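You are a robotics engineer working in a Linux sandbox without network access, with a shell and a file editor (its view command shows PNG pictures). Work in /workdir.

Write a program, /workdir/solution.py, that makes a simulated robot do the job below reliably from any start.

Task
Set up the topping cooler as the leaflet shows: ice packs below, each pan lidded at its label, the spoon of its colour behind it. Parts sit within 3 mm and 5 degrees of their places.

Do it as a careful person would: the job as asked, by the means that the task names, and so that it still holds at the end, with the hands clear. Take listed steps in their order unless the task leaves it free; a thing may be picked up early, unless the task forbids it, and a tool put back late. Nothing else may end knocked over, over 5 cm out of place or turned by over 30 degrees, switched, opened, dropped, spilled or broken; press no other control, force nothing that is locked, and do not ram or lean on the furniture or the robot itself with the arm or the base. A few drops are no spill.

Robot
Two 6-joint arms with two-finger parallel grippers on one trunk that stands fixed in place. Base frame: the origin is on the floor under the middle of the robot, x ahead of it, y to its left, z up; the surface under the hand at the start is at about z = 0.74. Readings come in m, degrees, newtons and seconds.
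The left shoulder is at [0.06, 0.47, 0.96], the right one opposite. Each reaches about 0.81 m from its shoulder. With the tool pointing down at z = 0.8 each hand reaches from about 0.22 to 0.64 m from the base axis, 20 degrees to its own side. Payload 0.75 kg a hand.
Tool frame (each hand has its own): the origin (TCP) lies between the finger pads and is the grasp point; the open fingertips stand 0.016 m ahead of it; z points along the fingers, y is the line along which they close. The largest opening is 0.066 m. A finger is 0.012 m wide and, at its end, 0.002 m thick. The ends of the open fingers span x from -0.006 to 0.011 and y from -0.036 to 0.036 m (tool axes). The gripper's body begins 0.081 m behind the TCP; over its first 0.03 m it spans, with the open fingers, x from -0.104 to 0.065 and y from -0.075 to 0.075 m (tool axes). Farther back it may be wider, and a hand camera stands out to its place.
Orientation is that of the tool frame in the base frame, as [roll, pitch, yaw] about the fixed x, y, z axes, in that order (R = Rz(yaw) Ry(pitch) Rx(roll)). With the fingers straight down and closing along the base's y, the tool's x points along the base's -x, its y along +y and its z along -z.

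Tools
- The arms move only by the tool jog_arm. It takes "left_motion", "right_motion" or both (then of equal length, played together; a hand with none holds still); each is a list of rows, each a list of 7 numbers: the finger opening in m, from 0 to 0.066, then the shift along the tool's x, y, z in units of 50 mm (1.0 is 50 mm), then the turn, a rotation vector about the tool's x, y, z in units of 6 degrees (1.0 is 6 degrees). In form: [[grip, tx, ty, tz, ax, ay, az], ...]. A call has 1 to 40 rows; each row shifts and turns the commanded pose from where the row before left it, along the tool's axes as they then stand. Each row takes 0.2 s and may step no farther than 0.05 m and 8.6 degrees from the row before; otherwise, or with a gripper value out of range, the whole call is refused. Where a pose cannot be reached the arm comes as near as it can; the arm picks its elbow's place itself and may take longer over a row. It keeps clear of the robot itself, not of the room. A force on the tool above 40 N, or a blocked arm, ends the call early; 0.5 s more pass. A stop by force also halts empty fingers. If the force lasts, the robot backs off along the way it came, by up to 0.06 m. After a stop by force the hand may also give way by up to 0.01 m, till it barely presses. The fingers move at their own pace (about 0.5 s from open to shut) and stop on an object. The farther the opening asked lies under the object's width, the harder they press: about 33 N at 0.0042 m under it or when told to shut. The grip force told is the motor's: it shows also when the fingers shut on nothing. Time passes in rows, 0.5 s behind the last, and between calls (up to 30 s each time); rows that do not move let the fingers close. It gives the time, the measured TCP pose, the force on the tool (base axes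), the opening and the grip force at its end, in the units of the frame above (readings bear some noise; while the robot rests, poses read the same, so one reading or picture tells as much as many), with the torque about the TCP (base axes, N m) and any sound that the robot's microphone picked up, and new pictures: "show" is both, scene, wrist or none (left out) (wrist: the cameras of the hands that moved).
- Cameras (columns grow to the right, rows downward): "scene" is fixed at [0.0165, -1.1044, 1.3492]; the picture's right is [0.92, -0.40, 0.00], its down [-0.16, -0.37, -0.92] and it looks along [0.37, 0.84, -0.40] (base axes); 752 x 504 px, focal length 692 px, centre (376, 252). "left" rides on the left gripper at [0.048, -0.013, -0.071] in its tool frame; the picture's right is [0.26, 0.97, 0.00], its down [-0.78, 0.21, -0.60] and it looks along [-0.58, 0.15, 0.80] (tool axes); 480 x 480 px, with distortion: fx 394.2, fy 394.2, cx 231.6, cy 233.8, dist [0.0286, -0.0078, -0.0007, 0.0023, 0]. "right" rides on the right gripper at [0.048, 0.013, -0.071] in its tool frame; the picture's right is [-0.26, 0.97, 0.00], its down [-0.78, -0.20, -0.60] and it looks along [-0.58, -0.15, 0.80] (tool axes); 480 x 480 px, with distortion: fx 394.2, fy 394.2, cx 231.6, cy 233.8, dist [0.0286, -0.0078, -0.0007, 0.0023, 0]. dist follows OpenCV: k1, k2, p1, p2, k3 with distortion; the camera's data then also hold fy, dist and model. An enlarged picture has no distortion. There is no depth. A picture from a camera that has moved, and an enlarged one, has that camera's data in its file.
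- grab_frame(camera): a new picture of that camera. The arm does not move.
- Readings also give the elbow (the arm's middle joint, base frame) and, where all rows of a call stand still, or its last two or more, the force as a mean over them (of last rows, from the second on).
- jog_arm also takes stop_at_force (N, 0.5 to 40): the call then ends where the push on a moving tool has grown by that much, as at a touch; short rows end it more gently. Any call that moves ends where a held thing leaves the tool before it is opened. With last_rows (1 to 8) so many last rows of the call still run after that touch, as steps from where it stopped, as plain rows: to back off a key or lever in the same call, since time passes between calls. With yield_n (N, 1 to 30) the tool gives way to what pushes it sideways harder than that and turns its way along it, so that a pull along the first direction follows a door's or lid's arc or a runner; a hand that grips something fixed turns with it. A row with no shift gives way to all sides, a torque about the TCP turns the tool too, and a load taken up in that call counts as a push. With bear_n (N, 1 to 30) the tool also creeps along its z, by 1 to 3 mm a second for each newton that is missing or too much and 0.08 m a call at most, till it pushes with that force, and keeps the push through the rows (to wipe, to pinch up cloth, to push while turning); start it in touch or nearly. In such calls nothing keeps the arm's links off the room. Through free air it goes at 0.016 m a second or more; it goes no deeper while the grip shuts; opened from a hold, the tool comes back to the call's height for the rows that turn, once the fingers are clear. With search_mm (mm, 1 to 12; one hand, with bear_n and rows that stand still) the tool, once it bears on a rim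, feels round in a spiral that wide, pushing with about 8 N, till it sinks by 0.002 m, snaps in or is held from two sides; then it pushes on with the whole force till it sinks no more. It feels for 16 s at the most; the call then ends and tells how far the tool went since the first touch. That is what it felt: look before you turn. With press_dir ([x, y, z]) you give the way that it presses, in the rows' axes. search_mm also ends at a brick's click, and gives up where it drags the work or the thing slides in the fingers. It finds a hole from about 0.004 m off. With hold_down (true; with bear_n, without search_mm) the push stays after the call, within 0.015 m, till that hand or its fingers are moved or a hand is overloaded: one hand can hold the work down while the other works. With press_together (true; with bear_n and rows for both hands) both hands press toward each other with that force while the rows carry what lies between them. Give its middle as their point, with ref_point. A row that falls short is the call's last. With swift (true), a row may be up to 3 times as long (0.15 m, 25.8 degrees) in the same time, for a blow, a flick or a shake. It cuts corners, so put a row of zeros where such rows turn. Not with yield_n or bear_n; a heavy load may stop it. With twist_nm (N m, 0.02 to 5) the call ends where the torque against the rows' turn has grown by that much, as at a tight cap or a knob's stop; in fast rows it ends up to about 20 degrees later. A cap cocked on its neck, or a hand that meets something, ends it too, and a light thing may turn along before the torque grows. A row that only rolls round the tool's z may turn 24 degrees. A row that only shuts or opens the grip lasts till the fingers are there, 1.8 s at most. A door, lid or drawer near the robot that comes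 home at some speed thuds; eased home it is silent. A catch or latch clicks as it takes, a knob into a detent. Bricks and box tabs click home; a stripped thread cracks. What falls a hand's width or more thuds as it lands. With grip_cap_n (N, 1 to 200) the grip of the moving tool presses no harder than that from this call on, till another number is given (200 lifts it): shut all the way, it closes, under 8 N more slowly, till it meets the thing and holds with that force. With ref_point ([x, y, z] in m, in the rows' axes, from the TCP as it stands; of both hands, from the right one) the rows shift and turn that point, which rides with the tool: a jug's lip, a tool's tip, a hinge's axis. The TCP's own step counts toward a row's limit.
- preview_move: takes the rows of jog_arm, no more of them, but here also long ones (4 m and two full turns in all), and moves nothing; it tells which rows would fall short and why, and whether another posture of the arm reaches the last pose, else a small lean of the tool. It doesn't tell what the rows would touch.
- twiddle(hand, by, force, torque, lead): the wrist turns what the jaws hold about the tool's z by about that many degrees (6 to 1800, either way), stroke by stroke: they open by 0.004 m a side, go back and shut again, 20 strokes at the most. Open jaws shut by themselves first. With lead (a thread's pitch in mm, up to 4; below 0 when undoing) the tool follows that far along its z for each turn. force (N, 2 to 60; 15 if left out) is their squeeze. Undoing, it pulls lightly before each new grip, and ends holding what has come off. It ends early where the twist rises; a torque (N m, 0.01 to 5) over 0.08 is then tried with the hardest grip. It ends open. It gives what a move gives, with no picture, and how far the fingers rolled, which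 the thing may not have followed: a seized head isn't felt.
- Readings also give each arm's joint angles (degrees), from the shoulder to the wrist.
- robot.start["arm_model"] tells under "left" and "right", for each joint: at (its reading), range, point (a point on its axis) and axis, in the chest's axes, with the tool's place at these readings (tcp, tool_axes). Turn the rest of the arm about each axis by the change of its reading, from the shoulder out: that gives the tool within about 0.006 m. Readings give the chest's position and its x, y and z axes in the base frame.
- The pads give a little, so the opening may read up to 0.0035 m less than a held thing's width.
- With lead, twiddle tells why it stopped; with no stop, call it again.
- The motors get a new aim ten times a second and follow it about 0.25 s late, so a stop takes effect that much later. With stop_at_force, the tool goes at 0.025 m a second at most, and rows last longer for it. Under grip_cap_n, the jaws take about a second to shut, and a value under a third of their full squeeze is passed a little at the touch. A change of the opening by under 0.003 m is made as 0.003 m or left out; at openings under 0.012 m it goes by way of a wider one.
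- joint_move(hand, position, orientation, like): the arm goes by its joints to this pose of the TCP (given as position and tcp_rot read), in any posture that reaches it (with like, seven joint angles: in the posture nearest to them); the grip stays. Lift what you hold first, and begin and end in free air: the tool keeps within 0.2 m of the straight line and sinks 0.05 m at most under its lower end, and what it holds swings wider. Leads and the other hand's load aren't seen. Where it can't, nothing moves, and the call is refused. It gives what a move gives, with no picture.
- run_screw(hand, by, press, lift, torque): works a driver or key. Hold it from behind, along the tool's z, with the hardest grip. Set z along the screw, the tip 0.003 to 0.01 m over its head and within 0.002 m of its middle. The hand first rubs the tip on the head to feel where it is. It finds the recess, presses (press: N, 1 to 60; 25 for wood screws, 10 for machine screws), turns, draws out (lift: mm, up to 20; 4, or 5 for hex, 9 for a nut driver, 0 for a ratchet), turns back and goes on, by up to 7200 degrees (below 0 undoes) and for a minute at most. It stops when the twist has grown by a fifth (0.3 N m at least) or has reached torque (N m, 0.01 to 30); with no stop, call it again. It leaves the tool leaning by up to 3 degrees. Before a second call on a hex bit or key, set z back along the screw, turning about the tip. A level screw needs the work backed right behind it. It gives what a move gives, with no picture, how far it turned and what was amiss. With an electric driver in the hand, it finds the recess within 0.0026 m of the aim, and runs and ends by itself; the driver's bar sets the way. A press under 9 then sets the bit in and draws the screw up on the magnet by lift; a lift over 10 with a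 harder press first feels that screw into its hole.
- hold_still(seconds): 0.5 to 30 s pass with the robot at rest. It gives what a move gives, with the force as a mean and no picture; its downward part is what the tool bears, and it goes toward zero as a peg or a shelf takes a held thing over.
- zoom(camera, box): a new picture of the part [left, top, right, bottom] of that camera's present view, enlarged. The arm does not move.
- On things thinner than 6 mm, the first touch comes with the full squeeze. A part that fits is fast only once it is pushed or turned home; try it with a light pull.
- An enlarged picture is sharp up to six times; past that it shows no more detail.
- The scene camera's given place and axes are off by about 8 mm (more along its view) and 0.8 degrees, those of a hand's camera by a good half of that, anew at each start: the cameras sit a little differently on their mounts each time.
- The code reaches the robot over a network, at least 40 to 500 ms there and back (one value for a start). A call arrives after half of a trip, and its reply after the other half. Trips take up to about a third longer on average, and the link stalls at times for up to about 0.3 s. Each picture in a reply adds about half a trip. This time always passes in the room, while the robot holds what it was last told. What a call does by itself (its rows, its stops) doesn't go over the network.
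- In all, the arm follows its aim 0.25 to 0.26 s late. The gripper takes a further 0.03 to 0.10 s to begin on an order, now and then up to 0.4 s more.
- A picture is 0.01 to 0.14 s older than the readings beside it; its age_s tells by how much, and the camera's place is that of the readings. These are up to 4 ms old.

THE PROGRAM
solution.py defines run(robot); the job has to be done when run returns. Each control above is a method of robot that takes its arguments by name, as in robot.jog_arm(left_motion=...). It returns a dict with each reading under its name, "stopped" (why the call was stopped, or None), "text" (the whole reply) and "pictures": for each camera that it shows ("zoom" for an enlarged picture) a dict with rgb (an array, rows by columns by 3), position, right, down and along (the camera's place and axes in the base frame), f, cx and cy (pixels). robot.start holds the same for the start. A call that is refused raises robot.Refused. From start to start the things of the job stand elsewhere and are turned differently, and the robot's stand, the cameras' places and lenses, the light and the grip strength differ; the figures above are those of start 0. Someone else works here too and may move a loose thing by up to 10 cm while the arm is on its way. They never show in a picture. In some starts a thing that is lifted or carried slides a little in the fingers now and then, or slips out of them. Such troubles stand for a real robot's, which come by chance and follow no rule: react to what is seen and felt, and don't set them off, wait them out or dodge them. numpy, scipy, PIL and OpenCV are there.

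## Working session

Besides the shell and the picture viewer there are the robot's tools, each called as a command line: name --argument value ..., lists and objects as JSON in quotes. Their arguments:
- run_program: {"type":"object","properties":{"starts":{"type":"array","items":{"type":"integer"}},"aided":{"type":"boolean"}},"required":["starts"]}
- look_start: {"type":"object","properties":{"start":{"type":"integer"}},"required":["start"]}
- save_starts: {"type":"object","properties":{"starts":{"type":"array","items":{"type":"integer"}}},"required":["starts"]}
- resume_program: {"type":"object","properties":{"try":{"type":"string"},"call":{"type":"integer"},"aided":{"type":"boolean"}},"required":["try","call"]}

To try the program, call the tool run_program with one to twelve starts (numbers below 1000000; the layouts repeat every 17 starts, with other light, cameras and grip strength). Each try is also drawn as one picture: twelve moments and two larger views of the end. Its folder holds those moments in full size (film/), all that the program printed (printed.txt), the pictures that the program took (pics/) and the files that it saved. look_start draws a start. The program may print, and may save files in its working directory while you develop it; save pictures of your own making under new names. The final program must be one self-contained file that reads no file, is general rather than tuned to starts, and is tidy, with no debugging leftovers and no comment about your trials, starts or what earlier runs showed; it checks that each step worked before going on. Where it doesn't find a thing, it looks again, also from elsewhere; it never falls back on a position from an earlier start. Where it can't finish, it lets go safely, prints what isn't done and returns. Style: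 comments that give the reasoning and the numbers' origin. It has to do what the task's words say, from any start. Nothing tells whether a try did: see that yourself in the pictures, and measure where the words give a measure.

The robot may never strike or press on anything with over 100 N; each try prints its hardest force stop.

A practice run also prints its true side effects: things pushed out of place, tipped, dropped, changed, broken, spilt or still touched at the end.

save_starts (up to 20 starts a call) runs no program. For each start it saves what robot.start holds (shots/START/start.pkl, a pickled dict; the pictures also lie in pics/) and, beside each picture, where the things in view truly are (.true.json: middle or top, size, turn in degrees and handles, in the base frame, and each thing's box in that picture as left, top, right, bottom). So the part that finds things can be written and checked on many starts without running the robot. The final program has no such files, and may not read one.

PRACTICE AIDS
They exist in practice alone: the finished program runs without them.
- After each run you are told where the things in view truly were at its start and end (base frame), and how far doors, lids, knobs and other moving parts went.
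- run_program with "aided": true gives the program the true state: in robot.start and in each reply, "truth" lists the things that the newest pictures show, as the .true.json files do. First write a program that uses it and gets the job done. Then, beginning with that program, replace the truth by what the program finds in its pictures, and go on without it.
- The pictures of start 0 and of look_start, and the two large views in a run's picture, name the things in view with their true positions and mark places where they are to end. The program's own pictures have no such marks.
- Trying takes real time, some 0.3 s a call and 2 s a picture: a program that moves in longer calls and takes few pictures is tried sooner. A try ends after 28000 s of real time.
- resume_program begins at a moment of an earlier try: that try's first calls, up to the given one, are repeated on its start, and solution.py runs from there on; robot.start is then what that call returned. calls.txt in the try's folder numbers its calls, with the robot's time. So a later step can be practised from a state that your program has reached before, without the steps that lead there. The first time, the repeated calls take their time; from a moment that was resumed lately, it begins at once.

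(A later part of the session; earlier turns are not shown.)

View /workdir/dev/m0.png

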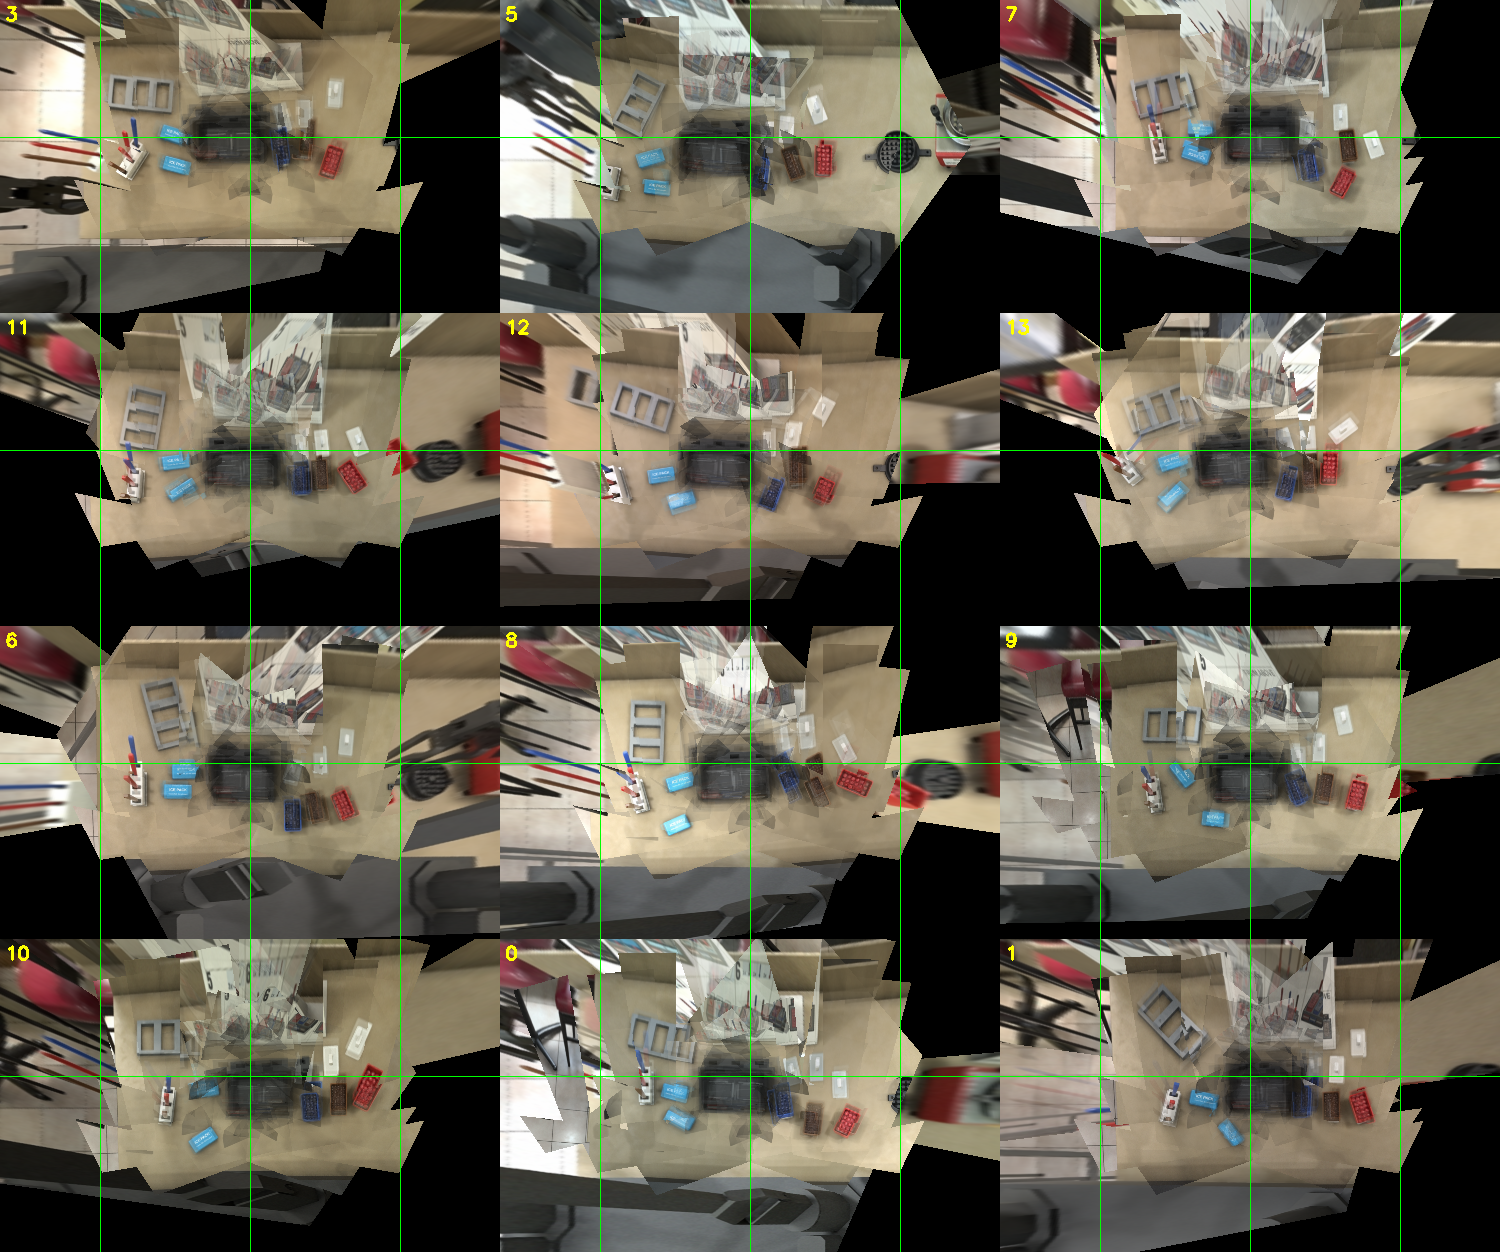

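```bash
cd /workdir && ls && cat build.sh && wc -l src/* && ls runs | tail -12
```

```text
build.sh
dev
pics
runs
shots
solution.py
src
src_013
src_022
src_023
src_024
start0
#!/bin/bash
cd /workdir; if [ -n "$1" ]; then cat src/p[1-9]*.py dev/hooks.py dev/$1.py > solution.py; else cat src/p[1-9]*.py > solution.py; fi
   147 src/p1_geometry.py
   225 src/p2_shapes.py
    79 src/p3_belief.py
   169 src/p4_vision.py
   218 src/p5_arm.py
   399 src/p6_world.py
   316 src/p7_search.py
   222 src/p8_plan.py
   276 src/p9a_hands.py
   373 src/p9b_job.py
  2424 total
024_start10
024_start3
024_start5
024_start6
024_start8
024_start9
025_start11
025_start12
025_start13
025_start3
025_start5
025_start7
```

```bash
cd /workdir && cat src/p1_geometry.py src/p2_shapes.py src/p3_belief.py
```

```text
"""Sets up the topping cooler in the leaflet's order: ice packs, frame, pans, lids, spoons.

The joint readings are off by degrees, while the parts have about a millimetre of play.  So the
program first calibrates both arms on the cooler, and from then on measures every part by fitting
its edges to the pictures: before it is taken, in the fingers, and after it is let go.  Neither arm
reaches all places; a part that has to change hands or grip is set down on a free spot in between.

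Lengths are in m and angles in rad, except in the drawings of the parts and the hand (mm).  The
parts' sizes were measured with the cameras; the robot's are those of its description.
"""
import copy
import itertools
from collections import namedtuple

import cv2
import numpy as np
from scipy.linalg import block_diag
from scipy.ndimage import gaussian_filter, map_coordinates
from scipy.spatial import ConvexHull, cKDTree
from scipy.spatial.transform import Rotation

MM, DEG = 1e-3, np.pi / 180
TABLE = 0.74        # height of the counter
OPEN = 0.066        # widest opening of the fingers
UP = np.array([0.0, 0.0, 1.0])


class Trouble(Exception):
    """A step could not be done; the text says which."""


class Blocked(Trouble):
    """A hand does not get down to where it should."""


class Lost(Trouble):
    """A thing is not where it was thought to be."""

    def __init__(self, thing, how='is not where it was'):
        super().__init__(f'the {thing.name} {how}')
        self.thing = thing


# ---------------------------------------------------------------------------- poses

HALF_TURN = np.diag([-1.0, -1, 1, 1])       # about the upright axis


def pose(position=(0, 0, 0), rotation=np.eye(3)):
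    T = np.eye(4)
    T[:3, :3], T[:3, 3] = rotation, position
    return T


def inv(T):
    return pose(-T[:3, :3].T @ T[:3, 3], T[:3, :3].T)


def apply(T, points):
    return np.asarray(points) @ T[:3, :3].T + T[:3, 3]


def unit(v):
    v = np.asarray(v, float)
    return v / np.maximum(np.linalg.norm(v, axis=-1, keepdims=True), 1e-12)


def rot(vector):
    return cv2.Rodrigues(np.asarray(vector, float))[0]


def rotvec(R):
    return Rotation.from_matrix(R).as_rotvec()


def rot_y(a):
    c, s = np.cos(a), np.sin(a)
    return np.array([[c, 0, s], [0, 1, 0], [-s, 0, c]])


def rot_z(a):
    c, s = np.cos(a), np.sin(a)
    return np.array([[c, -s, 0], [s, c, 0], [0, 0, 1]])


def twist(d):
    """The pose for a shift d[:3] and a turn d[3:]."""
    return pose(d[:3], rot(d[3:]))


def between(A, B):
    """Shift and turn from pose A to pose B, in the axes of A."""
    D = inv(A) @ B
    return np.r_[D[:3, 3], rotvec(D[:3, :3])]


def shifted(T, shift):
    return pose(T[:3, 3] + shift, T[:3, :3])


def on_table(x, y, yaw):
    return pose((x, y, TABLE), rot_z(yaw))


def yaw_of(T):
    return np.arctan2(-T[0, 1], T[1, 1])


def lean(heading, tilt):
    """Tool axes with the fingers down, then leaning by tilt toward heading; they close level."""
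    return rot_z(heading) @ rot_y(-tilt) @ np.diag([-1.0, 1, -1])


def sigmas(mm, degrees):
    """Six standard deviations from mm and degrees (each one number or three)."""
    return np.r_[np.ones(3) * mm * MM, np.ones(3) * degrees * DEG]


def box_distance(points, boxes):
    """Signed distance of each point from the nearest of the boxes [[low, high], ...]."""
    d = np.abs(points[:, None] - boxes.mean(1)) - (boxes[:, 1] - boxes[:, 0]) / 2
    return (np.linalg.norm(np.maximum(d, 0), axis=2) + np.minimum(d.max(2), 0)).min(1)


def behind_boxes(points, eye, boxes, grow):
    """Which points are hidden from the eye by the boxes, each grown by that much."""
    boxes = boxes[((boxes[:, 1] - boxes[:, 0]) > -2 * grow).all(1)]
    ray = (eye - points)[:, None]
    ray[np.abs(ray) < 1e-9] = 1e-9
    a, b = (boxes[:, 0] - grow - points[:, None]) / ray, (boxes[:, 1] + grow - points[:, None]) / ray
    enter, leave = np.minimum(a, b).max(2), np.maximum(a, b).min(2)
    return ((enter < leave) & (leave > 0) & (enter < 1)).any(1)


def corners(low, high):
    return np.array(list(itertools.product(*zip(low, high))), float).reshape(2, 2, 2, 3)


def skin(block, spacing):
    """Points on the faces of a block that is given by its 2 x 2 x 2 corners."""
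    counts = [int(np.linalg.norm(np.diff(block, axis=k), axis=-1).max() / spacing) + 2 for k in range(3)]
    t = np.stack(np.meshgrid(*[np.linspace(0, 1, n) for n in counts]), -1).reshape(-1, 3)
    t = t[((t == 0) | (t == 1)).any(1)]
    w = np.stack([1 - t, t], -1)
    return np.einsum('ni,nj,nk,ijkx->nx', w[:, 0], w[:, 1], w[:, 2], block)


# ---------------------------------------------------------------------------- drawings of the parts

# How the colour just inside an edge differs from that just outside, as a direction in RGB.
ANY, LIGHT, DARK, PALE, CYAN = (0, 0, 0), (1, 1, 1), (-1, -1, -1), (0.2, 0.5, 1), (-1, 0.2, 0.6)
PITCH = 79          # mm from one label, pan or spoon slot to the next
WELL = -14          # mm from the cooler's middle to the middle of its well
SLOTS = 76          # mm from the cooler's middle back to the spoon slots
FLOOR, SLOT_FLOOR, LEDGE, RIM = 12, 16, 58, 72      # heights in the cooler, mm


class Shape:
    """A part's straight edges (for the cameras) and solid boxes (for hiding and for clearance).

    The origin is the middle of the part's underside.  Each edge has the normals of its two faces,
    and shows as 'outline', 'crease', 'both', or as a 'mark' painted on the first face.
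    """

    def __init__(self, roundness=0.4):
        self.roundness = roundness * MM     # how far the edges lie inside the boxes
        self.edges, self.boxes = [], []

    def edge(self, a, b, face, side, show='outline', radius=0, tint=ANY):
        self.edges.append((np.multiply(a, MM), np.multiply(b, MM), unit(face), unit(side),
                           show, radius * MM, unit(tint)))

    def ring(self, x, y, hx, hy, z, up=1, out=1, cut=1, sides='xXyY', slope=0, bevel=0, **kind):
        """Level edges of a rectangle, of a top or underside (up), of a block or a hole (out)."""
        for name in sides:
            s = 1 if name.isupper() else -1
            if name in 'xX':
                a, b, n = (x + s * hx, y - hy + cut, z), (x + s * hx, y + hy - cut, z), (s, 0, 0)
            else:
                a, b, n = (x - hx + cut, y + s * hy, z), (x + hx - cut, y + s * hy, z), (0, s, 0)
            n = np.multiply(n, out)
            self.edge(a, b, up * UP + bevel * n, n + slope * up * UP, **kind)

    def posts(self, x, y, hx, hy, low, high, radius=0, ends=(-1, 1), **kind):
        """Upright edges of a block."""
        for a, b in itertools.product(ends, (-1, 1)):
            foot = (x + a * (hx - radius), y + b * (hy - radius))
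            self.edge((*foot, low), (*foot, high), (a, 0, 0), (0, b, 0), radius=radius, **kind)

    def hull(self, points):
        """The edges of a faceted convex body."""
        hull = ConvexHull(points)
        normals = hull.equations[:, :3]
        for i, k in itertools.product(range(len(normals)), range(3)):
            j = hull.neighbors[i, k]
            if i < j and normals[i] @ normals[j] < np.cos(3 * DEG):
                self.edge(*hull.points[np.delete(hull.simplices[i], k)], normals[i], normals[j])

    def box(self, x, y, hx, hy, low, high):
        self.boxes.append(np.array([[x - hx, y - hy, low], [x + hx, y + hy, high]]) * MM)

    def done(self):
        self.a, self.b, self.face, self.side, self.show, self.radius, self.tint = map(np.array, zip(*self.edges))
        self.boxes = np.array(self.boxes).reshape(-1, 2, 3)
        if len(self.boxes):
            self.bounds = np.array([self.boxes[:, 0].min(0), self.boxes[:, 1].max(0)])
            self.middle = self.bounds.mean(0)
            half = self.bounds[1] - self.middle
            self.size = 2 * np.linalg.norm(half)
            self.reach = np.sqrt(half @ half - half ** 2)       # of its corners from each of its axes
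            self.corners = corners(*self.bounds).reshape(8, 3)
            self.skin = np.concatenate([skin(corners(*b), 14 * MM) for b in self.boxes])
        return self


def draw_cooler():
    """The labels face -x."""
    s = Shape()
    s.ring(WELL, 0, 76, 131, RIM, cut=8, sides='xyY', tint=DARK)
    s.ring(WELL, 0, 76, 131, RIM, cut=8, sides='xyY', show='crease', tint=LIGHT)
    s.ring(WELL, 0, 68, 123, RIM, out=-1, cut=6, tint=LIGHT)
    s.ring(WELL, 0, 66, 121, RIM - 2, out=-1, cut=6, show='crease', tint=LIGHT, bevel=1)
    s.ring(WELL, 0, 60, 115, LEDGE, out=-1, cut=8, show='both', tint=LIGHT)
    s.ring(WELL, 0, 72.7, 127.7, 0, up=-1, cut=8, sides='xyY', slope=-0.3, tint=DARK)
    s.posts(WELL, 0, 76, 131, 12, 70, radius=6, tint=DARK)
    s.ring(SLOTS, 0, 14, 110, RIM, sides='XyY', cut=2, tint=DARK)
    s.posts(SLOTS, 0, 14, 110, 2, 70, ends=(1,), tint=DARK)
    for y in (-PITCH, 0, PITCH):
        s.ring(SLOTS, y, 6.6, 14.6, RIM, out=-1, show='both', tint=LIGHT)
        # A label is 70 x 35 with a white field of 66.5 x 14.4.
        for (w, h, tint), k in itertools.product(((35, 17.5, ANY), (33.2, 7.2, LIGHT)), (-1, 1)):
            x, z = -90.7, 44.8
            s.edge((x, y - w + 1, z + k * h), (x, y + w - 1, z + k * h), (-1, 0, 0), (0, 0, k), 'mark', tint=tint)
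            s.edge((x, y + k * w, z - h + 1), (x, y + k * w, z + h - 1), (-1, 0, 0), (0, k, 0), 'mark', tint=tint)
    ribs = [(WELL + a * 31.5, b * 58, 3, 40) for a in (-1, 1) for b in (-1, 1)] + [(WELL, 0, 30, 4)]
    for x, y, hx, hy in ribs:
        s.ring(x, y, hx - 1.5, hy - 1.5, FLOOR + 6, slope=1, cut=0.5, tint=LIGHT)
        s.ring(x, y, hx, hy, FLOOR + 4, bevel=1, cut=0.5, show='both', tint=LIGHT)
        s.box(x, y, hx, hy, FLOOR, FLOOR + 6)
    for k in (-1, 1):
        s.box(WELL + k * 71.5, 0, 4.5, 131, 10, RIM)
        s.box(WELL, k * 126.5, 76, 4.5, 10, RIM)
        s.box(WELL + k * 66.5, 0, 6.5, 128, 0, LEDGE)
        s.box(WELL, k * 121.5, 73, 6.5, 0, LEDGE)
    s.box(SLOTS, 0, 14, 110, 0, RIM)
    s.box(WELL, 0, 73, 128, 0, FLOOR)
    return s.done()


def draw_ice():
    s = Shape(roundness=2)
    s.ring(0, 0, 48.5, 23, 16, cut=2, radius=4, tint=CYAN)
    s.ring(0, 0, 48.5, 23, 4, up=-1, cut=2, radius=4, tint=CYAN)
    s.posts(0, 0, 52.5, 27, 4, 16, radius=5, tint=CYAN)
    s.box(0, 0, 52.5, 27, 0, 20)
    return s.done()


def draw_frame():
    s = Shape()
    s.ring(0, 0, 120, 65, 12, show='both')
    s.ring(0, 0, 120, 65, 0, up=-1)
    s.posts(0, 0, 120, 65, 1, 11)
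    for x in (-PITCH, 0, PITCH):
        s.ring(x, 0, 25.4, 51.4, 12, out=-1, show='both')
        s.ring(x, 0, 25.4, 51.4, 0, up=-1, out=-1)
    for k in (-1, 1):
        s.box(0, k * 58.2, 120, 6.8, 0, 12)
        s.box(k * 112.2, 0, 7.8, 65, 0, 12)
        s.box(k * PITCH / 2, 0, 14.1, 65, 0, 12)
    return s.done()


def draw_pan():
    """A coloured collar, which rests on the frame, over a white tub."""
    s = Shape(roundness=1.6)
    s.ring(0, 0, 55, 29, 60, cut=5, show='both')
    s.ring(0, 0, 52.6, 27, 60, out=-1, cut=4, tint=LIGHT)
    s.ring(0, 0, 55, 29, 34, up=-1, cut=5)
    s.posts(0, 0, 55, 29, 36, 58, radius=5)
    s.posts(0, 0, 50, 24, 12, 32, radius=3)
    s.ring(0, 0, 48, 22, 0, up=-1, slope=-0.3, cut=5, tint=LIGHT)
    s.box(0, 0, 55, 29, 34, 60)
    s.box(0, 0, 50, 24, 0, 36)
    return s.done()


def draw_lid():
    """A milky plate with a skirt below, which goes into the pan, and a white knob."""
    s = Shape(roundness=1.5)
    s.ring(0, 0, 55, 29, 10, cut=5, tint=PALE)
    s.ring(0, 0, 55, 29, 6, up=-1, cut=5, tint=PALE)
    s.ring(0, 0, 16, 7, 26, cut=3, show='both', tint=LIGHT)
    s.posts(0, 0, 16, 7, 11, 24, radius=3.5)
    s.ring(0, 0, 16, 7, 10, up=-1, cut=3)
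    s.box(0, 0, 55, 29, 6, 10)
    s.box(0, 0, 50, 24, 0, 6)
    s.box(0, 0, 16, 7, 10, 26)
    return s.done()


def draw_spoon():
    """Standing on the tip of its oval bowl, which is open toward -x; the handle has cut corners."""
    s = Shape(roundness=1.5)
    sections = ((2.8, 4.5, 130), (4.9, 6.8, 126), (4.8, 5.75, 49.3), (2.1, 2.6, 37.7))
    s.hull([(a * u * x, b * v * y, z) for x, y, z in sections for a in (-1, 1) for b in (-1, 1)
            for u, v in ((1, 0.8), (0.8, 1))])
    s.hull([(x, 13.1 * size * np.sin(a), 20 - 20.2 * size * np.cos(a))
            for x, size in ((-5.1, 1), (0.9, 0.85), (4.9, 0.39)) for a in np.arange(16) * np.pi / 8])
    s.box(0, 0, 4.9, 6.4, 44, 130)
    s.box(-3.7, 0, 1.4, 13, 0, 40)
    return s.done()


def draw_stand():
    s = Shape()
    s.ring(0, 0, 60.2, 20.2, 50, tint=PALE)
    s.posts(0, 0, 60.2, 20.2, 7, 49, tint=PALE)
    s.ring(0, 0, 65, 28, 0, up=-1)
    s.ring(0, 0, 65, 28, 5)
    for x in (-45, 0, 45):
        s.ring(x, 0, 6.6, 14.4, 50, out=-1, show='both', tint=LIGHT)
    s.box(0, 0, 60, 20, 0, 50)
    s.box(0, 0, 65, 28, 0, 5)
    return s.done()


def draw_leaflet():
    """A board that faces -x and leans back; for clearance it is a flight of steps."""
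    s = Shape(roundness=40)
    foot, top = np.array([-95.0, 0, 3]), np.array([49.0, 0, 273])
    slant, half = top - foot, np.array([0, 210, 0])
    face = np.cross(slant, half)
    s.edge(foot - half, foot + half, face, -slant, 'mark', tint=PALE)
    s.edge(top - half, top + half, face, slant, 'mark')
    for k in (-1, 1):
        s.edge(foot + k * half, top + k * half, face, k * half, 'mark', tint=PALE)
    for t in np.arange(12) / 12:
        x = foot[0] + t * slant[0]
        s.box((x + 97) / 2, 0, (97 - x) / 2, 210, 0, (t + 1 / 12) * top[2])
    return s.done()


def finger_point(side, opening, depth, across, outer):
    """A point (mm, tool axes) on a long edge of a finger, depth mm behind its tip.

    The tips stand 16 mm ahead of the TCP.  The tapers are those of the fingers' outlines in the
    hand cameras.
    """
    width = 4.9 + depth * (0.228 if outer else 0.337)
    thickness = 2.55 + 0.365 * min(depth, 52) if outer else 0.089 * depth
    return np.array([2.25 + across * width, side * (opening / MM / 2 + 0.17 + thickness), 16 - depth])


def draw_fingers(opening):
    """The three edges of each finger that make its outline in its own hand's camera."""
    s = Shape()
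    for side in (-1, 1):
        def at(*where):
            return finger_point(side, opening, *where)
        facing = (1, 0, -1)
        s.edge(at(2, -1, False), at(45, -1, False), facing, (0, -side, 0), 'mark', tint=DARK)
        s.edge(at(2, 1, True), at(28, 1, True), facing, (1, side, 1), 'mark', tint=DARK)
        s.edge(at(0, -0.8, False), at(0, 0.8, False), facing, (0, -side, 1), 'mark', tint=DARK)
    return s.done()


# In the order in which they rest on each other.
SHAPES = {'leaflet': draw_leaflet(), 'stand': draw_stand(), 'cooler': draw_cooler(), 'ice pack': draw_ice(),
          'frame': draw_frame(), 'pan': draw_pan(), 'lid': draw_lid(), 'spoon': draw_spoon()}


# ---------------------------------------------------------------------------- estimation

class Unknown:
    """Six estimated numbers: a pose (corrected in its own axes) or six joint angles."""

    def __init__(self, value, index):
        self.value, self.index = value, index

    def plus(self, d):
        return self.value + d if self.value.ndim == 1 else self.value @ twist(d)


class Belief:
    """A Kalman filter over the arms' errors, the cameras' mounts and the things' poses."""

    # What is left of a picture's pose when all else is right: the readings' own unsteadiness.
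    JITTER = np.diag(sigmas(0.12, 0.04) ** 2)

    def __init__(self):
        self.cov, self.unknowns = np.zeros((0, 0)), []

    def new(self, value, sigma):
        unknown = Unknown(value, np.arange(6) + len(self.cov))
        self.cov = block_diag(self.cov, np.diag(np.square(sigma)))
        self.unknowns.append(unknown)
        return unknown

    def forget(self, unknown, sigma, about=np.eye(4), keep=0.0):
        """Let an unknown change by sigma, keeping that share of what is known of it.

        For a pose, sigma holds in the axes and about the origin of the frame 'about'.
        """
        R, p = about[:3, :3], about[:3, 3]
        A = np.block([[R, np.cross(p, R.T).T], [np.zeros((3, 3)), R]])
        self.cov[unknown.index] *= keep
        self.cov[:, unknown.index] *= keep
        self.cov[np.ix_(unknown.index, unknown.index)] += A @ np.diag(np.square(sigma)) @ A.T

    def snapshot(self):
        return self.cov.copy(), [(unknown, unknown.value) for unknown in self.unknowns]

    def restore(self, snapshot):
        self.cov, self.unknowns = snapshot[0].copy(), [unknown for unknown, _ in snapshot[1]]
        for unknown, value in snapshot[1]:
            unknown.value = value

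    def linearise(self, model, unknowns):
        """The pose that model() gives, and how it changes with everything estimated."""
        M, J = model(), np.zeros((6, len(self.cov)))
        back = inv(M)
        for unknown in unknowns:
            saved = unknown.value
            for column, d in zip(unknown.index, np.eye(6) * 1e-5):
                unknown.value = unknown.plus(d)
                D = back @ model()
                J[:, column] = np.array([*D[:3, 3], D[2, 1], D[0, 2], D[1, 0]]) / 1e-5
                unknown.value = saved
        return M, J

    def expect(self, model, unknowns):
        M, J = self.linearise(model, unknowns)
        return M, J @ self.cov @ J.T + self.JITTER

    def fuse(self, model, unknowns, found, information):
        """Take in a fit.  It has weighed the expectation already, so the state is moved onto it."""
        saved = [u.value for u in self.unknowns]
        step = np.zeros(len(self.cov))
        for _ in range(3):
            M, J = self.linearise(model, unknowns)
            PJ = self.cov @ J.T
            C = J @ PJ + self.JITTER
            step = PJ @ np.linalg.solve(C, between(M, found) + J @ step)
            for unknown, value in zip(self.unknowns, saved):
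                unknown.value = value
                unknown.value = unknown.plus(step[unknown.index])
        self.cov -= PJ @ np.linalg.solve(np.eye(6) + information @ C, information) @ PJ.T
        self.cov = (self.cov + self.cov.T) / 2
```

```bash
cd /workdir && cat src/p4_vision.py src/p5_arm.py
```

```text
# ---------------------------------------------------------------------------- pictures

Samples = namedtuple('Samples', 'edge point pixel normal tint')
Fit = namedtuple('Fit', 'pose information support count')


def camera_pose(picture):
    u, _, v = np.linalg.svd(np.c_[picture['right'], picture['down'], picture['along']])
    return pose(picture['position'], u @ v)


class View:
    """An undistorted picture, with the camera's name and both arms' readings at its time."""

    def __init__(self, picture, camera, readings):
        self.camera, self.readings = camera, readings
        self.depth = self.classes = None        # worked out when first needed
        rgb, self.f = picture['rgb'], picture['f']
        self.centre = np.array([picture['cx'], picture['cy']]) - 0.5    # given from the pixel's corner
        self.size = np.array(rgb.shape[1::-1])
        if 'dist' in picture:
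            ideal = np.array([[self.f, 0, self.centre[0]], [0, self.f, self.centre[1]], [0, 0, 1]])
            lens = ideal.copy()
            lens[1, 1] = picture.get('fy', self.f)
            maps = cv2.initUndistortRectifyMap(lens, np.array(picture['dist'], float), None, ideal,
                                               rgb.shape[1::-1], cv2.CV_32FC1)
            rgb = cv2.remap(rgb, *maps, cv2.INTER_CUBIC, borderMode=cv2.BORDER_REPLICATE)
        self.image = cv2.GaussianBlur(rgb.astype(np.float32), (0, 0), 0.7)
        # Most of any picture is plain surface, so the median slope is that of the grain.
        slope = np.linalg.norm(self.image[::3, 2:] - self.image[::3, :-2], axis=2) / 2
        self.grain = max(float(np.median(slope)), 0.6)

    def project(self, points):
        """Pixels of points that are given in the camera's axes."""
        return points[..., :2] / np.maximum(points[..., 2:], 1e-3) * self.f + self.centre

    def colours(self, pixels, image=None):
        pixels = pixels.astype(np.float32)
        return cv2.remap(self.image if image is None else image, pixels[..., 0], pixels[..., 1],
                         cv2.INTER_LINEAR, borderMode=cv2.BORDER_REPLICATE)

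    def inside(self, points, border=4):
        pixel = self.project(points)
        return (points[..., 2] > 0.02) & (pixel > border).all(-1) & (pixel < self.size - 1 - border).all(-1)


def edge_samples(shape, view, M, visible, spacing):
    """Points every few pixels along the edges that should show when the shape is at M in the camera."""
    eye = inv(M)[:3, 3]
    sight = unit(eye - (shape.a + shape.b) / 2)
    face, side = (sight * shape.face).sum(1), (sight * shape.side).sum(1)
    outline, crease = (face > 0) != (side > 0), (face > 0.1) & (side > 0.1)
    shows = np.select([shape.show == 'mark', shape.show == 'outline', shape.show == 'crease'],
                      [face > 0.15, outline, crease], outline | crease)
    length = np.linalg.norm(view.project(apply(M, shape.a)) - view.project(apply(M, shape.b)), axis=1)
    counts = np.where(shows, np.clip(length / spacing, 1, 80), 0).astype(int)
    edge = np.repeat(np.arange(len(counts)), counts)
    t = np.concatenate([(np.arange(n) + 0.5) / max(n, 1) for n in counts])
    run = (shape.b - shape.a)[edge]
    point = shape.a[edge] + run * t[:, None]
    # Outward, as the camera sees it: a rounded edge shows one radius that way from its axis.
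    outward = unit(np.cross(run, eye - point))
    flat = ((shape.show == 'mark') | ~outline)[:, None]
    outward *= np.sign((outward * np.where(flat, shape.side, shape.face + shape.side)[edge]).sum(1))[:, None]
    point = point + outward * shape.radius[edge, None]
    keep = view.inside(apply(M, point)) & ~behind_boxes(point, eye, shape.boxes, -shape.roundness)
    keep[keep] = visible(apply(M, point[keep]))
    edge, point, run, outward = edge[keep], point[keep], run[keep], outward[keep]
    pixel = view.project(apply(M, point))
    normal = unit(view.project(apply(M, point + unit(run) * MM)) - pixel)[:, ::-1] * (-1, 1)
    normal *= np.sign(((view.project(apply(M, point + outward * MM)) - pixel) * normal).sum(1))[:, None]
    return Samples(edge, point, pixel, normal, shape.tint[edge])


def edge_jacobian(view, M, samples):
    """How far each sample moves across its edge, in pixels, as the shape shifts and turns."""
    p, n = apply(M, samples.point), samples.normal
    g = (np.c_[n, -(n * p[:, :2]).sum(1) / p[:, 2]] * view.f / p[:, 2:]) @ M[:3, :3]
    return np.c_[g, np.cross(samples.point, g)]


def edge_peaks(view, samples, reach):
    """For each sample and each pixel within reach across its edge: how sure an edge is there
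    (0 to 1), and its exact offset."""
    steps = np.arange(-reach - 2, reach + 3)
    line = samples.pixel[:, None] + steps[:, None] * samples.normal[:, None]
    along = (samples.normal[:, ::-1] * (1, -1))[:, None]
    profile = sum(view.colours(line + k * along) for k in (-2, 0, 2)) / 3
    drop = (profile[:, :-2] - profile[:, 2:]) / 2
    slope = np.where(samples.tint.any(1)[:, None], np.maximum((drop * samples.tint[:, None]).sum(2), 0),
                     np.linalg.norm(drop, axis=2))
    before, here, after = slope[:, :-2], slope[:, 1:-1], slope[:, 2:]
    excess = np.maximum(here - 1.3 * view.grain, 0) * ((here >= before) & (here > after))
    exact = steps[2:-2] + np.clip((before - after) / 2 / np.minimum(before - 2 * here + after, -1e-6), -1, 1)
    return excess / (excess + 3 + 2 * view.grain), exact


def search_edges(shape, view, M, cov, visible):
    """The pose within the expected scatter at which most of the shape's edges meet edges.

    Parts have parallel edges a few mm apart, which trap a plain descent.  So a crowd of guesses
    climbs on the edge evidence, first smeared widely, then ever less.
    """
    samples = edge_samples(shape, view, M, visible, spacing=11)
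    if len(samples.edge) < 8:
        return M, 0
    J = edge_jacobian(view, M, samples)
    scatter = np.sqrt(np.einsum('ij,jk,ik->i', J, cov, J).mean())
    if scatter < 0.9:
        return M, 0
    reach = int(min(4 * scatter + 4, 130))
    evidence = edge_peaks(view, samples, reach)[0].astype(np.float32)
    weight = np.bincount(samples.edge)[samples.edge] ** -0.5       # short edges count too
    weight /= weight.sum()
    rng, precision = np.random.default_rng(0), np.linalg.inv(cov)
    crowd = rng.standard_normal((1200, 6)) @ np.linalg.cholesky(cov).T * rng.uniform(0.3, 1.5, (1200, 1))
    for smear in np.geomspace(max(scatter / 3, 1.3), 1.2, 4):
        field = evidence.copy()
        for k in range(1, min(int(2.5 * smear) + 1, reach)):
            faded = evidence * np.exp(-0.5 * (k / smear) ** 2)
            field[:, k:] = np.maximum(field[:, k:], faded[:, :-k])
            field[:, :-k] = np.maximum(field[:, :-k], faded[:, k:])
        field[:, [0, -1]] = 0

        def score(guesses):
            column = np.clip(guesses @ J.T + reach + 0.5, 0, 2 * reach).astype(int)
            unlikely = np.einsum('ij,jk,ik->i', guesses, precision, guesses)
            return field[np.arange(len(J)), column] @ weight - 0.002 * unlikely

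        stride = np.linalg.cholesky(np.linalg.inv(precision * 4 + (J.T * weight) @ J / smear ** 2))
        scores = score(crowd)
        for _ in range(6):
            trial = crowd + rng.standard_normal(crowd.shape) @ stride.T * rng.uniform(0.1, 0.9, (len(crowd), 1))
            trial_scores = score(trial)
            crowd = np.where((trial_scores > scores)[:, None], trial, crowd)
            scores = np.maximum(scores, trial_scores)
        best = np.argsort(-scores)[:len(crowd) // 3]
        crowd = np.tile(crowd[best], (2, 1))
    return M @ twist(crowd[0]), np.abs(J @ crowd[0]).max()


def fit_edges(shape, view, expected, cov, visible, spacing=7):
    """Fit a shape's pose in the camera to the picture; None if too little of it shows."""
    M, moved = search_edges(shape, view, expected, cov, visible)
    if moved > 15:      # the search is linear in the pose, so a long way needs a second go
        M = search_edges(shape, view, M, cov / 6, visible)[0]
    precision = np.linalg.inv(cov)
    for reach in (4, 3, 2):
        samples = edge_samples(shape, view, M, visible, spacing)
        if len(samples.edge) < 12:
            return None
        evidence, exact = edge_peaks(view, samples, reach)
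        pick = np.arange(len(evidence)), (evidence * np.exp(-(exact / reach) ** 2)).argmax(1)
        sure, offset = evidence[pick], exact[pick]
        # An edge is good to 0.3 pixel and its drawing to 0.15 mm, for all its samples alike: it
        # tells a place and a direction, however long it is.
        noise = np.hypot(0.3, 0.15 * MM * view.f / apply(M, samples.point)[:, 2])
        count = np.bincount(samples.edge)[samples.edge]
        J, start, d = edge_jacobian(view, M, samples), between(expected, M), np.zeros(6)
        for _ in range(4):
            miss = offset - J @ d
            weight = sure * 2 / np.maximum(count, 4) / (noise ** 2 + miss ** 2)
            information = (J.T * weight) @ J
            d = np.linalg.solve(information + precision, J.T @ (weight * offset) - precision @ start)
        M = M @ twist(d)
    support = np.average(sure * (np.abs(miss) < 0.6 + noise), weights=count ** -0.5)
    return Fit(M, information, float(support), len(miss))


# ---------------------------------------------------------------------------- one arm

Reading = namedtuple('Reading', 'joints opening')


class Arm:
    """Kinematics, body and control of one arm.

    Joints: waist, shoulder, elbow, forearm roll, wrist pitch, wrist roll.  'Read' angles are what
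    the motors tell; true angles add an offset that is fixed for a start and a small sway that
    changes as the arm moves.
    """

    UPPER, FORE, HAND = np.array([0.05955, 0, 0.3]), 0.3, 0.2       # link lengths of the arm model
    # The joints' ranges less a reserve for their lag.  The elbow is straight at 11 degrees; under
    # 30 the height of the hand can no longer be controlled to a few mm.
    LOW = np.array([-170, -98, 30, -170, -100, -170]) * DEG
    HIGH = np.array([170, 68.5, 170, 170, 122, 170]) * DEG
    SPARE = np.array([3, 3, 14, 3, 3, 3]) * DEG     # by how much they may be passed on the way
    OFFSET = np.array([0.7, 0.8, 0.8, 3.5, 3.5, 4.0]) * DEG
    SWAY = np.array([0.06, 0.08, 0.1, 0.17, 0.17, 0.17]) * DEG
    FINE = np.array([0.03, 0.04, 0.06, 0.1, 0.1, 0.15]) * DEG       # worth 0.3 mm at the part

    def __init__(self, robot, belief, name):
        self.robot, self.belief, self.name = robot, belief, name
        self.side = 1 if name == 'left' else -1
        self.shoulder = np.array([0.06, 0.47 * self.side, 0.96])
        self.offset = belief.new(np.zeros(6), self.OFFSET)
        self.sway = belief.new(np.zeros(6), self.SWAY)
        self.joints, self.skins = None, {}
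        self.sense, self.bias, self.fix = np.zeros((3, 6))
        self.note(robot.start)
        # The camera's given place on the hand, and its true one, which is off most along the view.
        self.given_mount = inv(self.read_pose(robot.start)) @ camera_pose(robot.start['pictures'][name])
        self.mount = belief.new(self.given_mount, sigmas(np.array([3, 3, 6]), 0.45))
        self.command, self.synced = self.fk(self.joints), False
        self.order, self.load, self.grip = OPEN, None, None     # opening asked for, thing held, and how

    # ---- geometry

    def frames(self, q):
        """Poses of the upper arm, the forearm and the tool."""
        upper = pose(self.shoulder, rot_z(q[0]) @ rot_y(q[1]))
        fore = upper @ pose(self.UPPER, rot_y(q[2]))
        R = fore[:3, :3] @ rot_z(q[3]) @ rot_y(q[4]) @ rot_z(q[5])
        return upper, fore, pose(fore[:3, 3] + fore[:3, 2] * self.FORE + R[:, 2] * self.HAND, R)

    def fk(self, q):
        return self.frames(q)[2]

    def wrist(self, T):
        """The wrist's place, from the shoulder."""
        return T[:3, 3] - self.HAND * T[:3, 2] - self.shoulder

    def ik(self, T, bend):
        """Joint angles with the wrist bent down (1) or up (-1); None beyond the reach."""
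        w, upper = self.wrist(T), np.linalg.norm(self.UPPER)
        d = np.linalg.norm(w)
        if not 0.05 < d < upper + self.FORE - 1e-4:
            return None
        waist, rise = np.arctan2(w[1], w[0]), np.arcsin(w[2] / d)
        at_shoulder = np.arccos((upper ** 2 + d * d - self.FORE ** 2) / (2 * upper * d))
        at_wrist = np.arccos((self.FORE ** 2 + d * d - upper ** 2) / (2 * self.FORE * d))
        shoulder = np.arctan2(self.UPPER[2], self.UPPER[0]) - rise - at_shoulder
        forearm = np.pi / 2 - rise + at_wrist
        M = (rot_z(waist) @ rot_y(forearm)).T @ T[:3, :3]
        return np.array([waist, shoulder, forearm - shoulder, np.arctan2(bend * M[1, 2], bend * M[0, 2]),
                         bend * np.arccos(np.clip(M[2, 2], -1, 1)), np.arctan2(bend * M[2, 1], -bend * M[2, 0])])

    def allowed(self, q, excess=0.0):
        read = q - self.offset.value
        return bool((read > self.LOW - excess).all() and (read < self.HIGH + excess).all())

    def reach(self, T, bend):
        """Joint angles for working at T, or None.  A nearly straight wrist makes the rolls whirl."""
        q = self.ik(T, bend)
        return q if q is not None and self.allowed(q) and abs(q[4] - self.offset.value[4]) > 14 * DEG else None

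    def finger_blocks(self, opening):
        blocks = [[[[finger_point(side, opening, depth, across, outer) for depth in span] for across in (-1, 1)]
                   for outer in (False, True)] for side in (-1, 1) for span in ((0, 14), (14, 46), (46, 62))]
        return list(np.array(blocks) * MM)

    def hand_blocks(self, opening):
        """Fingers, their carriages, the rail and its plate, the camera, the motor, the bracket
        opposite the camera, and the wrist."""
        half, y = opening / MM / 2, -13 * self.side
        boxes = [((-24, half + 9, -76), (28, half + 24, -46)), ((-24, -half - 24, -76), (28, -half - 9, -46)),
                 ((-16, -76, -101), (24, 76, -76)), ((-30, -76, -102), (36, 76, -96)),
                 ((24, y - 13, -97), (67, y + 13, -69)), ((-30, -36, -150), (36, 36, -102)),
                 ((-108, -23, -145), (-30, 23, -99)), ((-30, -36, -225), (30, 36, -150))]
        return self.finger_blocks(opening) + [corners(*box) * MM for box in boxes]

    UPPER_BLOCK = corners((-40, -45, -30), (75, 45, 330)) * MM
    FORE_BLOCK = corners((-33, -38, -30), (33, 38, 310)) * MM
    FORE_SKIN = skin(FORE_BLOCK, 22 * MM)

    def blocks(self, q, opening):
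        upper, fore, tool = self.frames(q)
        return ([apply(tool, b) for b in self.hand_blocks(opening)]
                + [apply(fore, self.FORE_BLOCK), apply(upper, self.UPPER_BLOCK)])

    def body(self, q, opening):
        """Points on hand and forearm, and the margin that each needs: none at the fingertips,
        whose place is known best, and up to 5 mm farther back."""
        key = round(opening / MM)
        if key not in self.skins:
            spacing = [8] * 6 + [14] * 6 + [20] * 2
            points = np.concatenate([skin(b, s * MM) for b, s in zip(self.hand_blocks(key * MM), spacing)])
            margin = np.r_[np.clip((4 * MM - points[:, 2]) * 0.05, 0, 5 * MM), np.full(len(self.FORE_SKIN), 5 * MM)]
            self.skins[key] = points, margin
        points, margin = self.skins[key]
        _, fore, tool = self.frames(q)
        return np.r_[apply(tool, points), apply(fore, self.FORE_SKIN)], margin

    # ---- readings

    def read_pose(self, reply):
        R = Rotation.from_euler('xyz', reply[self.name + '_tcp_rot'], degrees=True).as_matrix()
        return pose(reply[self.name + '_position'], R)

    def note(self, reply):
        mirror = np.array([-self.side, 1, 1, -self.side, 1, -self.side])
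        rough = np.array(reply[self.name + '_joint angles'])[[0, 1, 3, 4, 5, 6]] * mirror * DEG
        joints = self.refined(self.read_pose(reply), rough) + self.fix
        if self.joints is not None:
            self.unsettle(np.exp(-np.linalg.norm(joints - self.joints) / (40 * DEG)))
        self.joints, self.opening = joints, reply[self.name + '_gripper_width']

    def note_picture(self, picture):
        """A picture's pose differs from the readings by a fraction of a mm.  Things are measured
        from the pictures, so the readings are brought in line with the latest."""
        joints = self.refined(camera_pose(picture) @ inv(self.given_mount), self.joints)
        self.fix = np.clip(self.fix + joints - self.joints, -0.3 * DEG, 0.3 * DEG)
        self.joints = joints

    def refined(self, T, rough):
        """The joint readings come in steps of 0.1 degree, a mm at the tool; the pose is finer."""
        fine = self.ik(T, np.sign(rough[4]))
        return fine if fine is not None and np.abs(fine - rough).max() < 2.5 * DEG else rough

    def unsettle(self, keep):
        self.sway.value = self.sway.value * keep
        self.belief.forget(self.sway, self.SWAY * np.sqrt(1 - keep ** 2), keep=keep)

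    def true_joints(self, read=None):
        return (self.joints if read is None else read) + self.offset.value + self.sway.value

    def tool(self, read=None):
        return self.fk(self.true_joints(read))

    def pose(self, readings=None):
        return self.tool(readings and readings[self.name].joints)

    def unknowns(self):
        return [self.offset, self.sway]

    def bend(self):
        return 1 if self.true_joints()[4] >= 0 else -1

    # ---- control

    def lag(self, q):
        """How far each joint's command must lead the joint.

        A joint sticks within a band that widens and sinks with the weight it carries, so the
        lead depends on the way it turns.  What this misses is learnt as bias.
        """
        _, fore, tool = self.frames(q)
        out = rot_z(q[0])[:, 0]
        elbow, wrist = (fore[:3, 3] - self.shoulder) @ out, self.wrist(tool) @ out
        hand = 0.063 * tool[:3, 2] @ out
        weight = np.array([0, 0.75 * elbow + 1.05 * wrist + hand, 1.05 * (wrist - elbow) + hand, 0, 0, 0])   # kg m
        band = np.array([0.27, 0, 0, 0.17, 0.12, 0.4]) + np.array([0, 1.17, 1.3, 0, 0, 0]) * np.abs(weight)
        return (self.sense * band - 1.88 * weight) * DEG + self.bias

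    def rows_to(self, aim):
        """Rows from the present command to a new one, within a row's limits of 0.05 m and 8.6 degrees."""
        step = between(self.command, aim)
        n = int(max(np.linalg.norm(step[:3]) / 0.045, np.linalg.norm(step[3:]) / (8 * DEG))) + 1
        self.command = aim
        return [[self.order, *(rot(step[3:] * k / n).T @ step[:3] / n / 0.05), *(step[3:] / n / (6 * DEG))]
                for k in range(n)]

    def rows_along(self, path):
        error, turning_point, rows = self.offset.value + self.sway.value, self.true_joints(), []
        for q in path:
            turned = np.abs(q - turning_point) > self.FINE
            self.sense = np.where(turned, np.sign(q - turning_point), self.sense)
            turning_point = np.where(turned, q, turning_point)
            rows += self.rows_to(self.fk(q - error + self.lag(q)))
        return rows

    def learn(self, goal, gain):
        """Correct the lead by a share of what is missing at the goal."""
        missing = np.clip(goal - self.true_joints(), -1.5 * DEG, 1.5 * DEG)
        self.bias = np.clip(self.bias + gain * missing, -3 * DEG, 3 * DEG)

    def marks(self):
        """The points, in tool axes, whose places count: the load's corners, else the fingertips."""
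        if self.load:
            return apply(self.load.estimate.value, self.load.shape.corners)
        return np.array([[0, -self.opening / 2, 16 * MM], [0, self.opening / 2, 16 * MM]])

    def miss(self, T, q):
        """For each mark, the way from posture q to the tool pose T.  Height counts half, as the
        parts' play is sideways."""
        return (apply(T, self.marks()) - apply(self.fk(q), self.marks())) * (1, 1, 0.5)

    def corrected(self, T):
        """The posture that brings the marks to T with little turning.  Each turn brings new scatter,
        so one that moves the marks by under 20 mm a radian is not worth making."""
        q = self.true_joints()
        miss = self.miss(T, q)
        J = np.array([(miss - self.miss(T, q + d)).ravel() / 1e-5 for d in np.eye(6) * 1e-5])
        return q + np.linalg.solve(J @ J.T + len(miss) * 0.02 ** 2 * np.eye(6), J @ miss.ravel())
```

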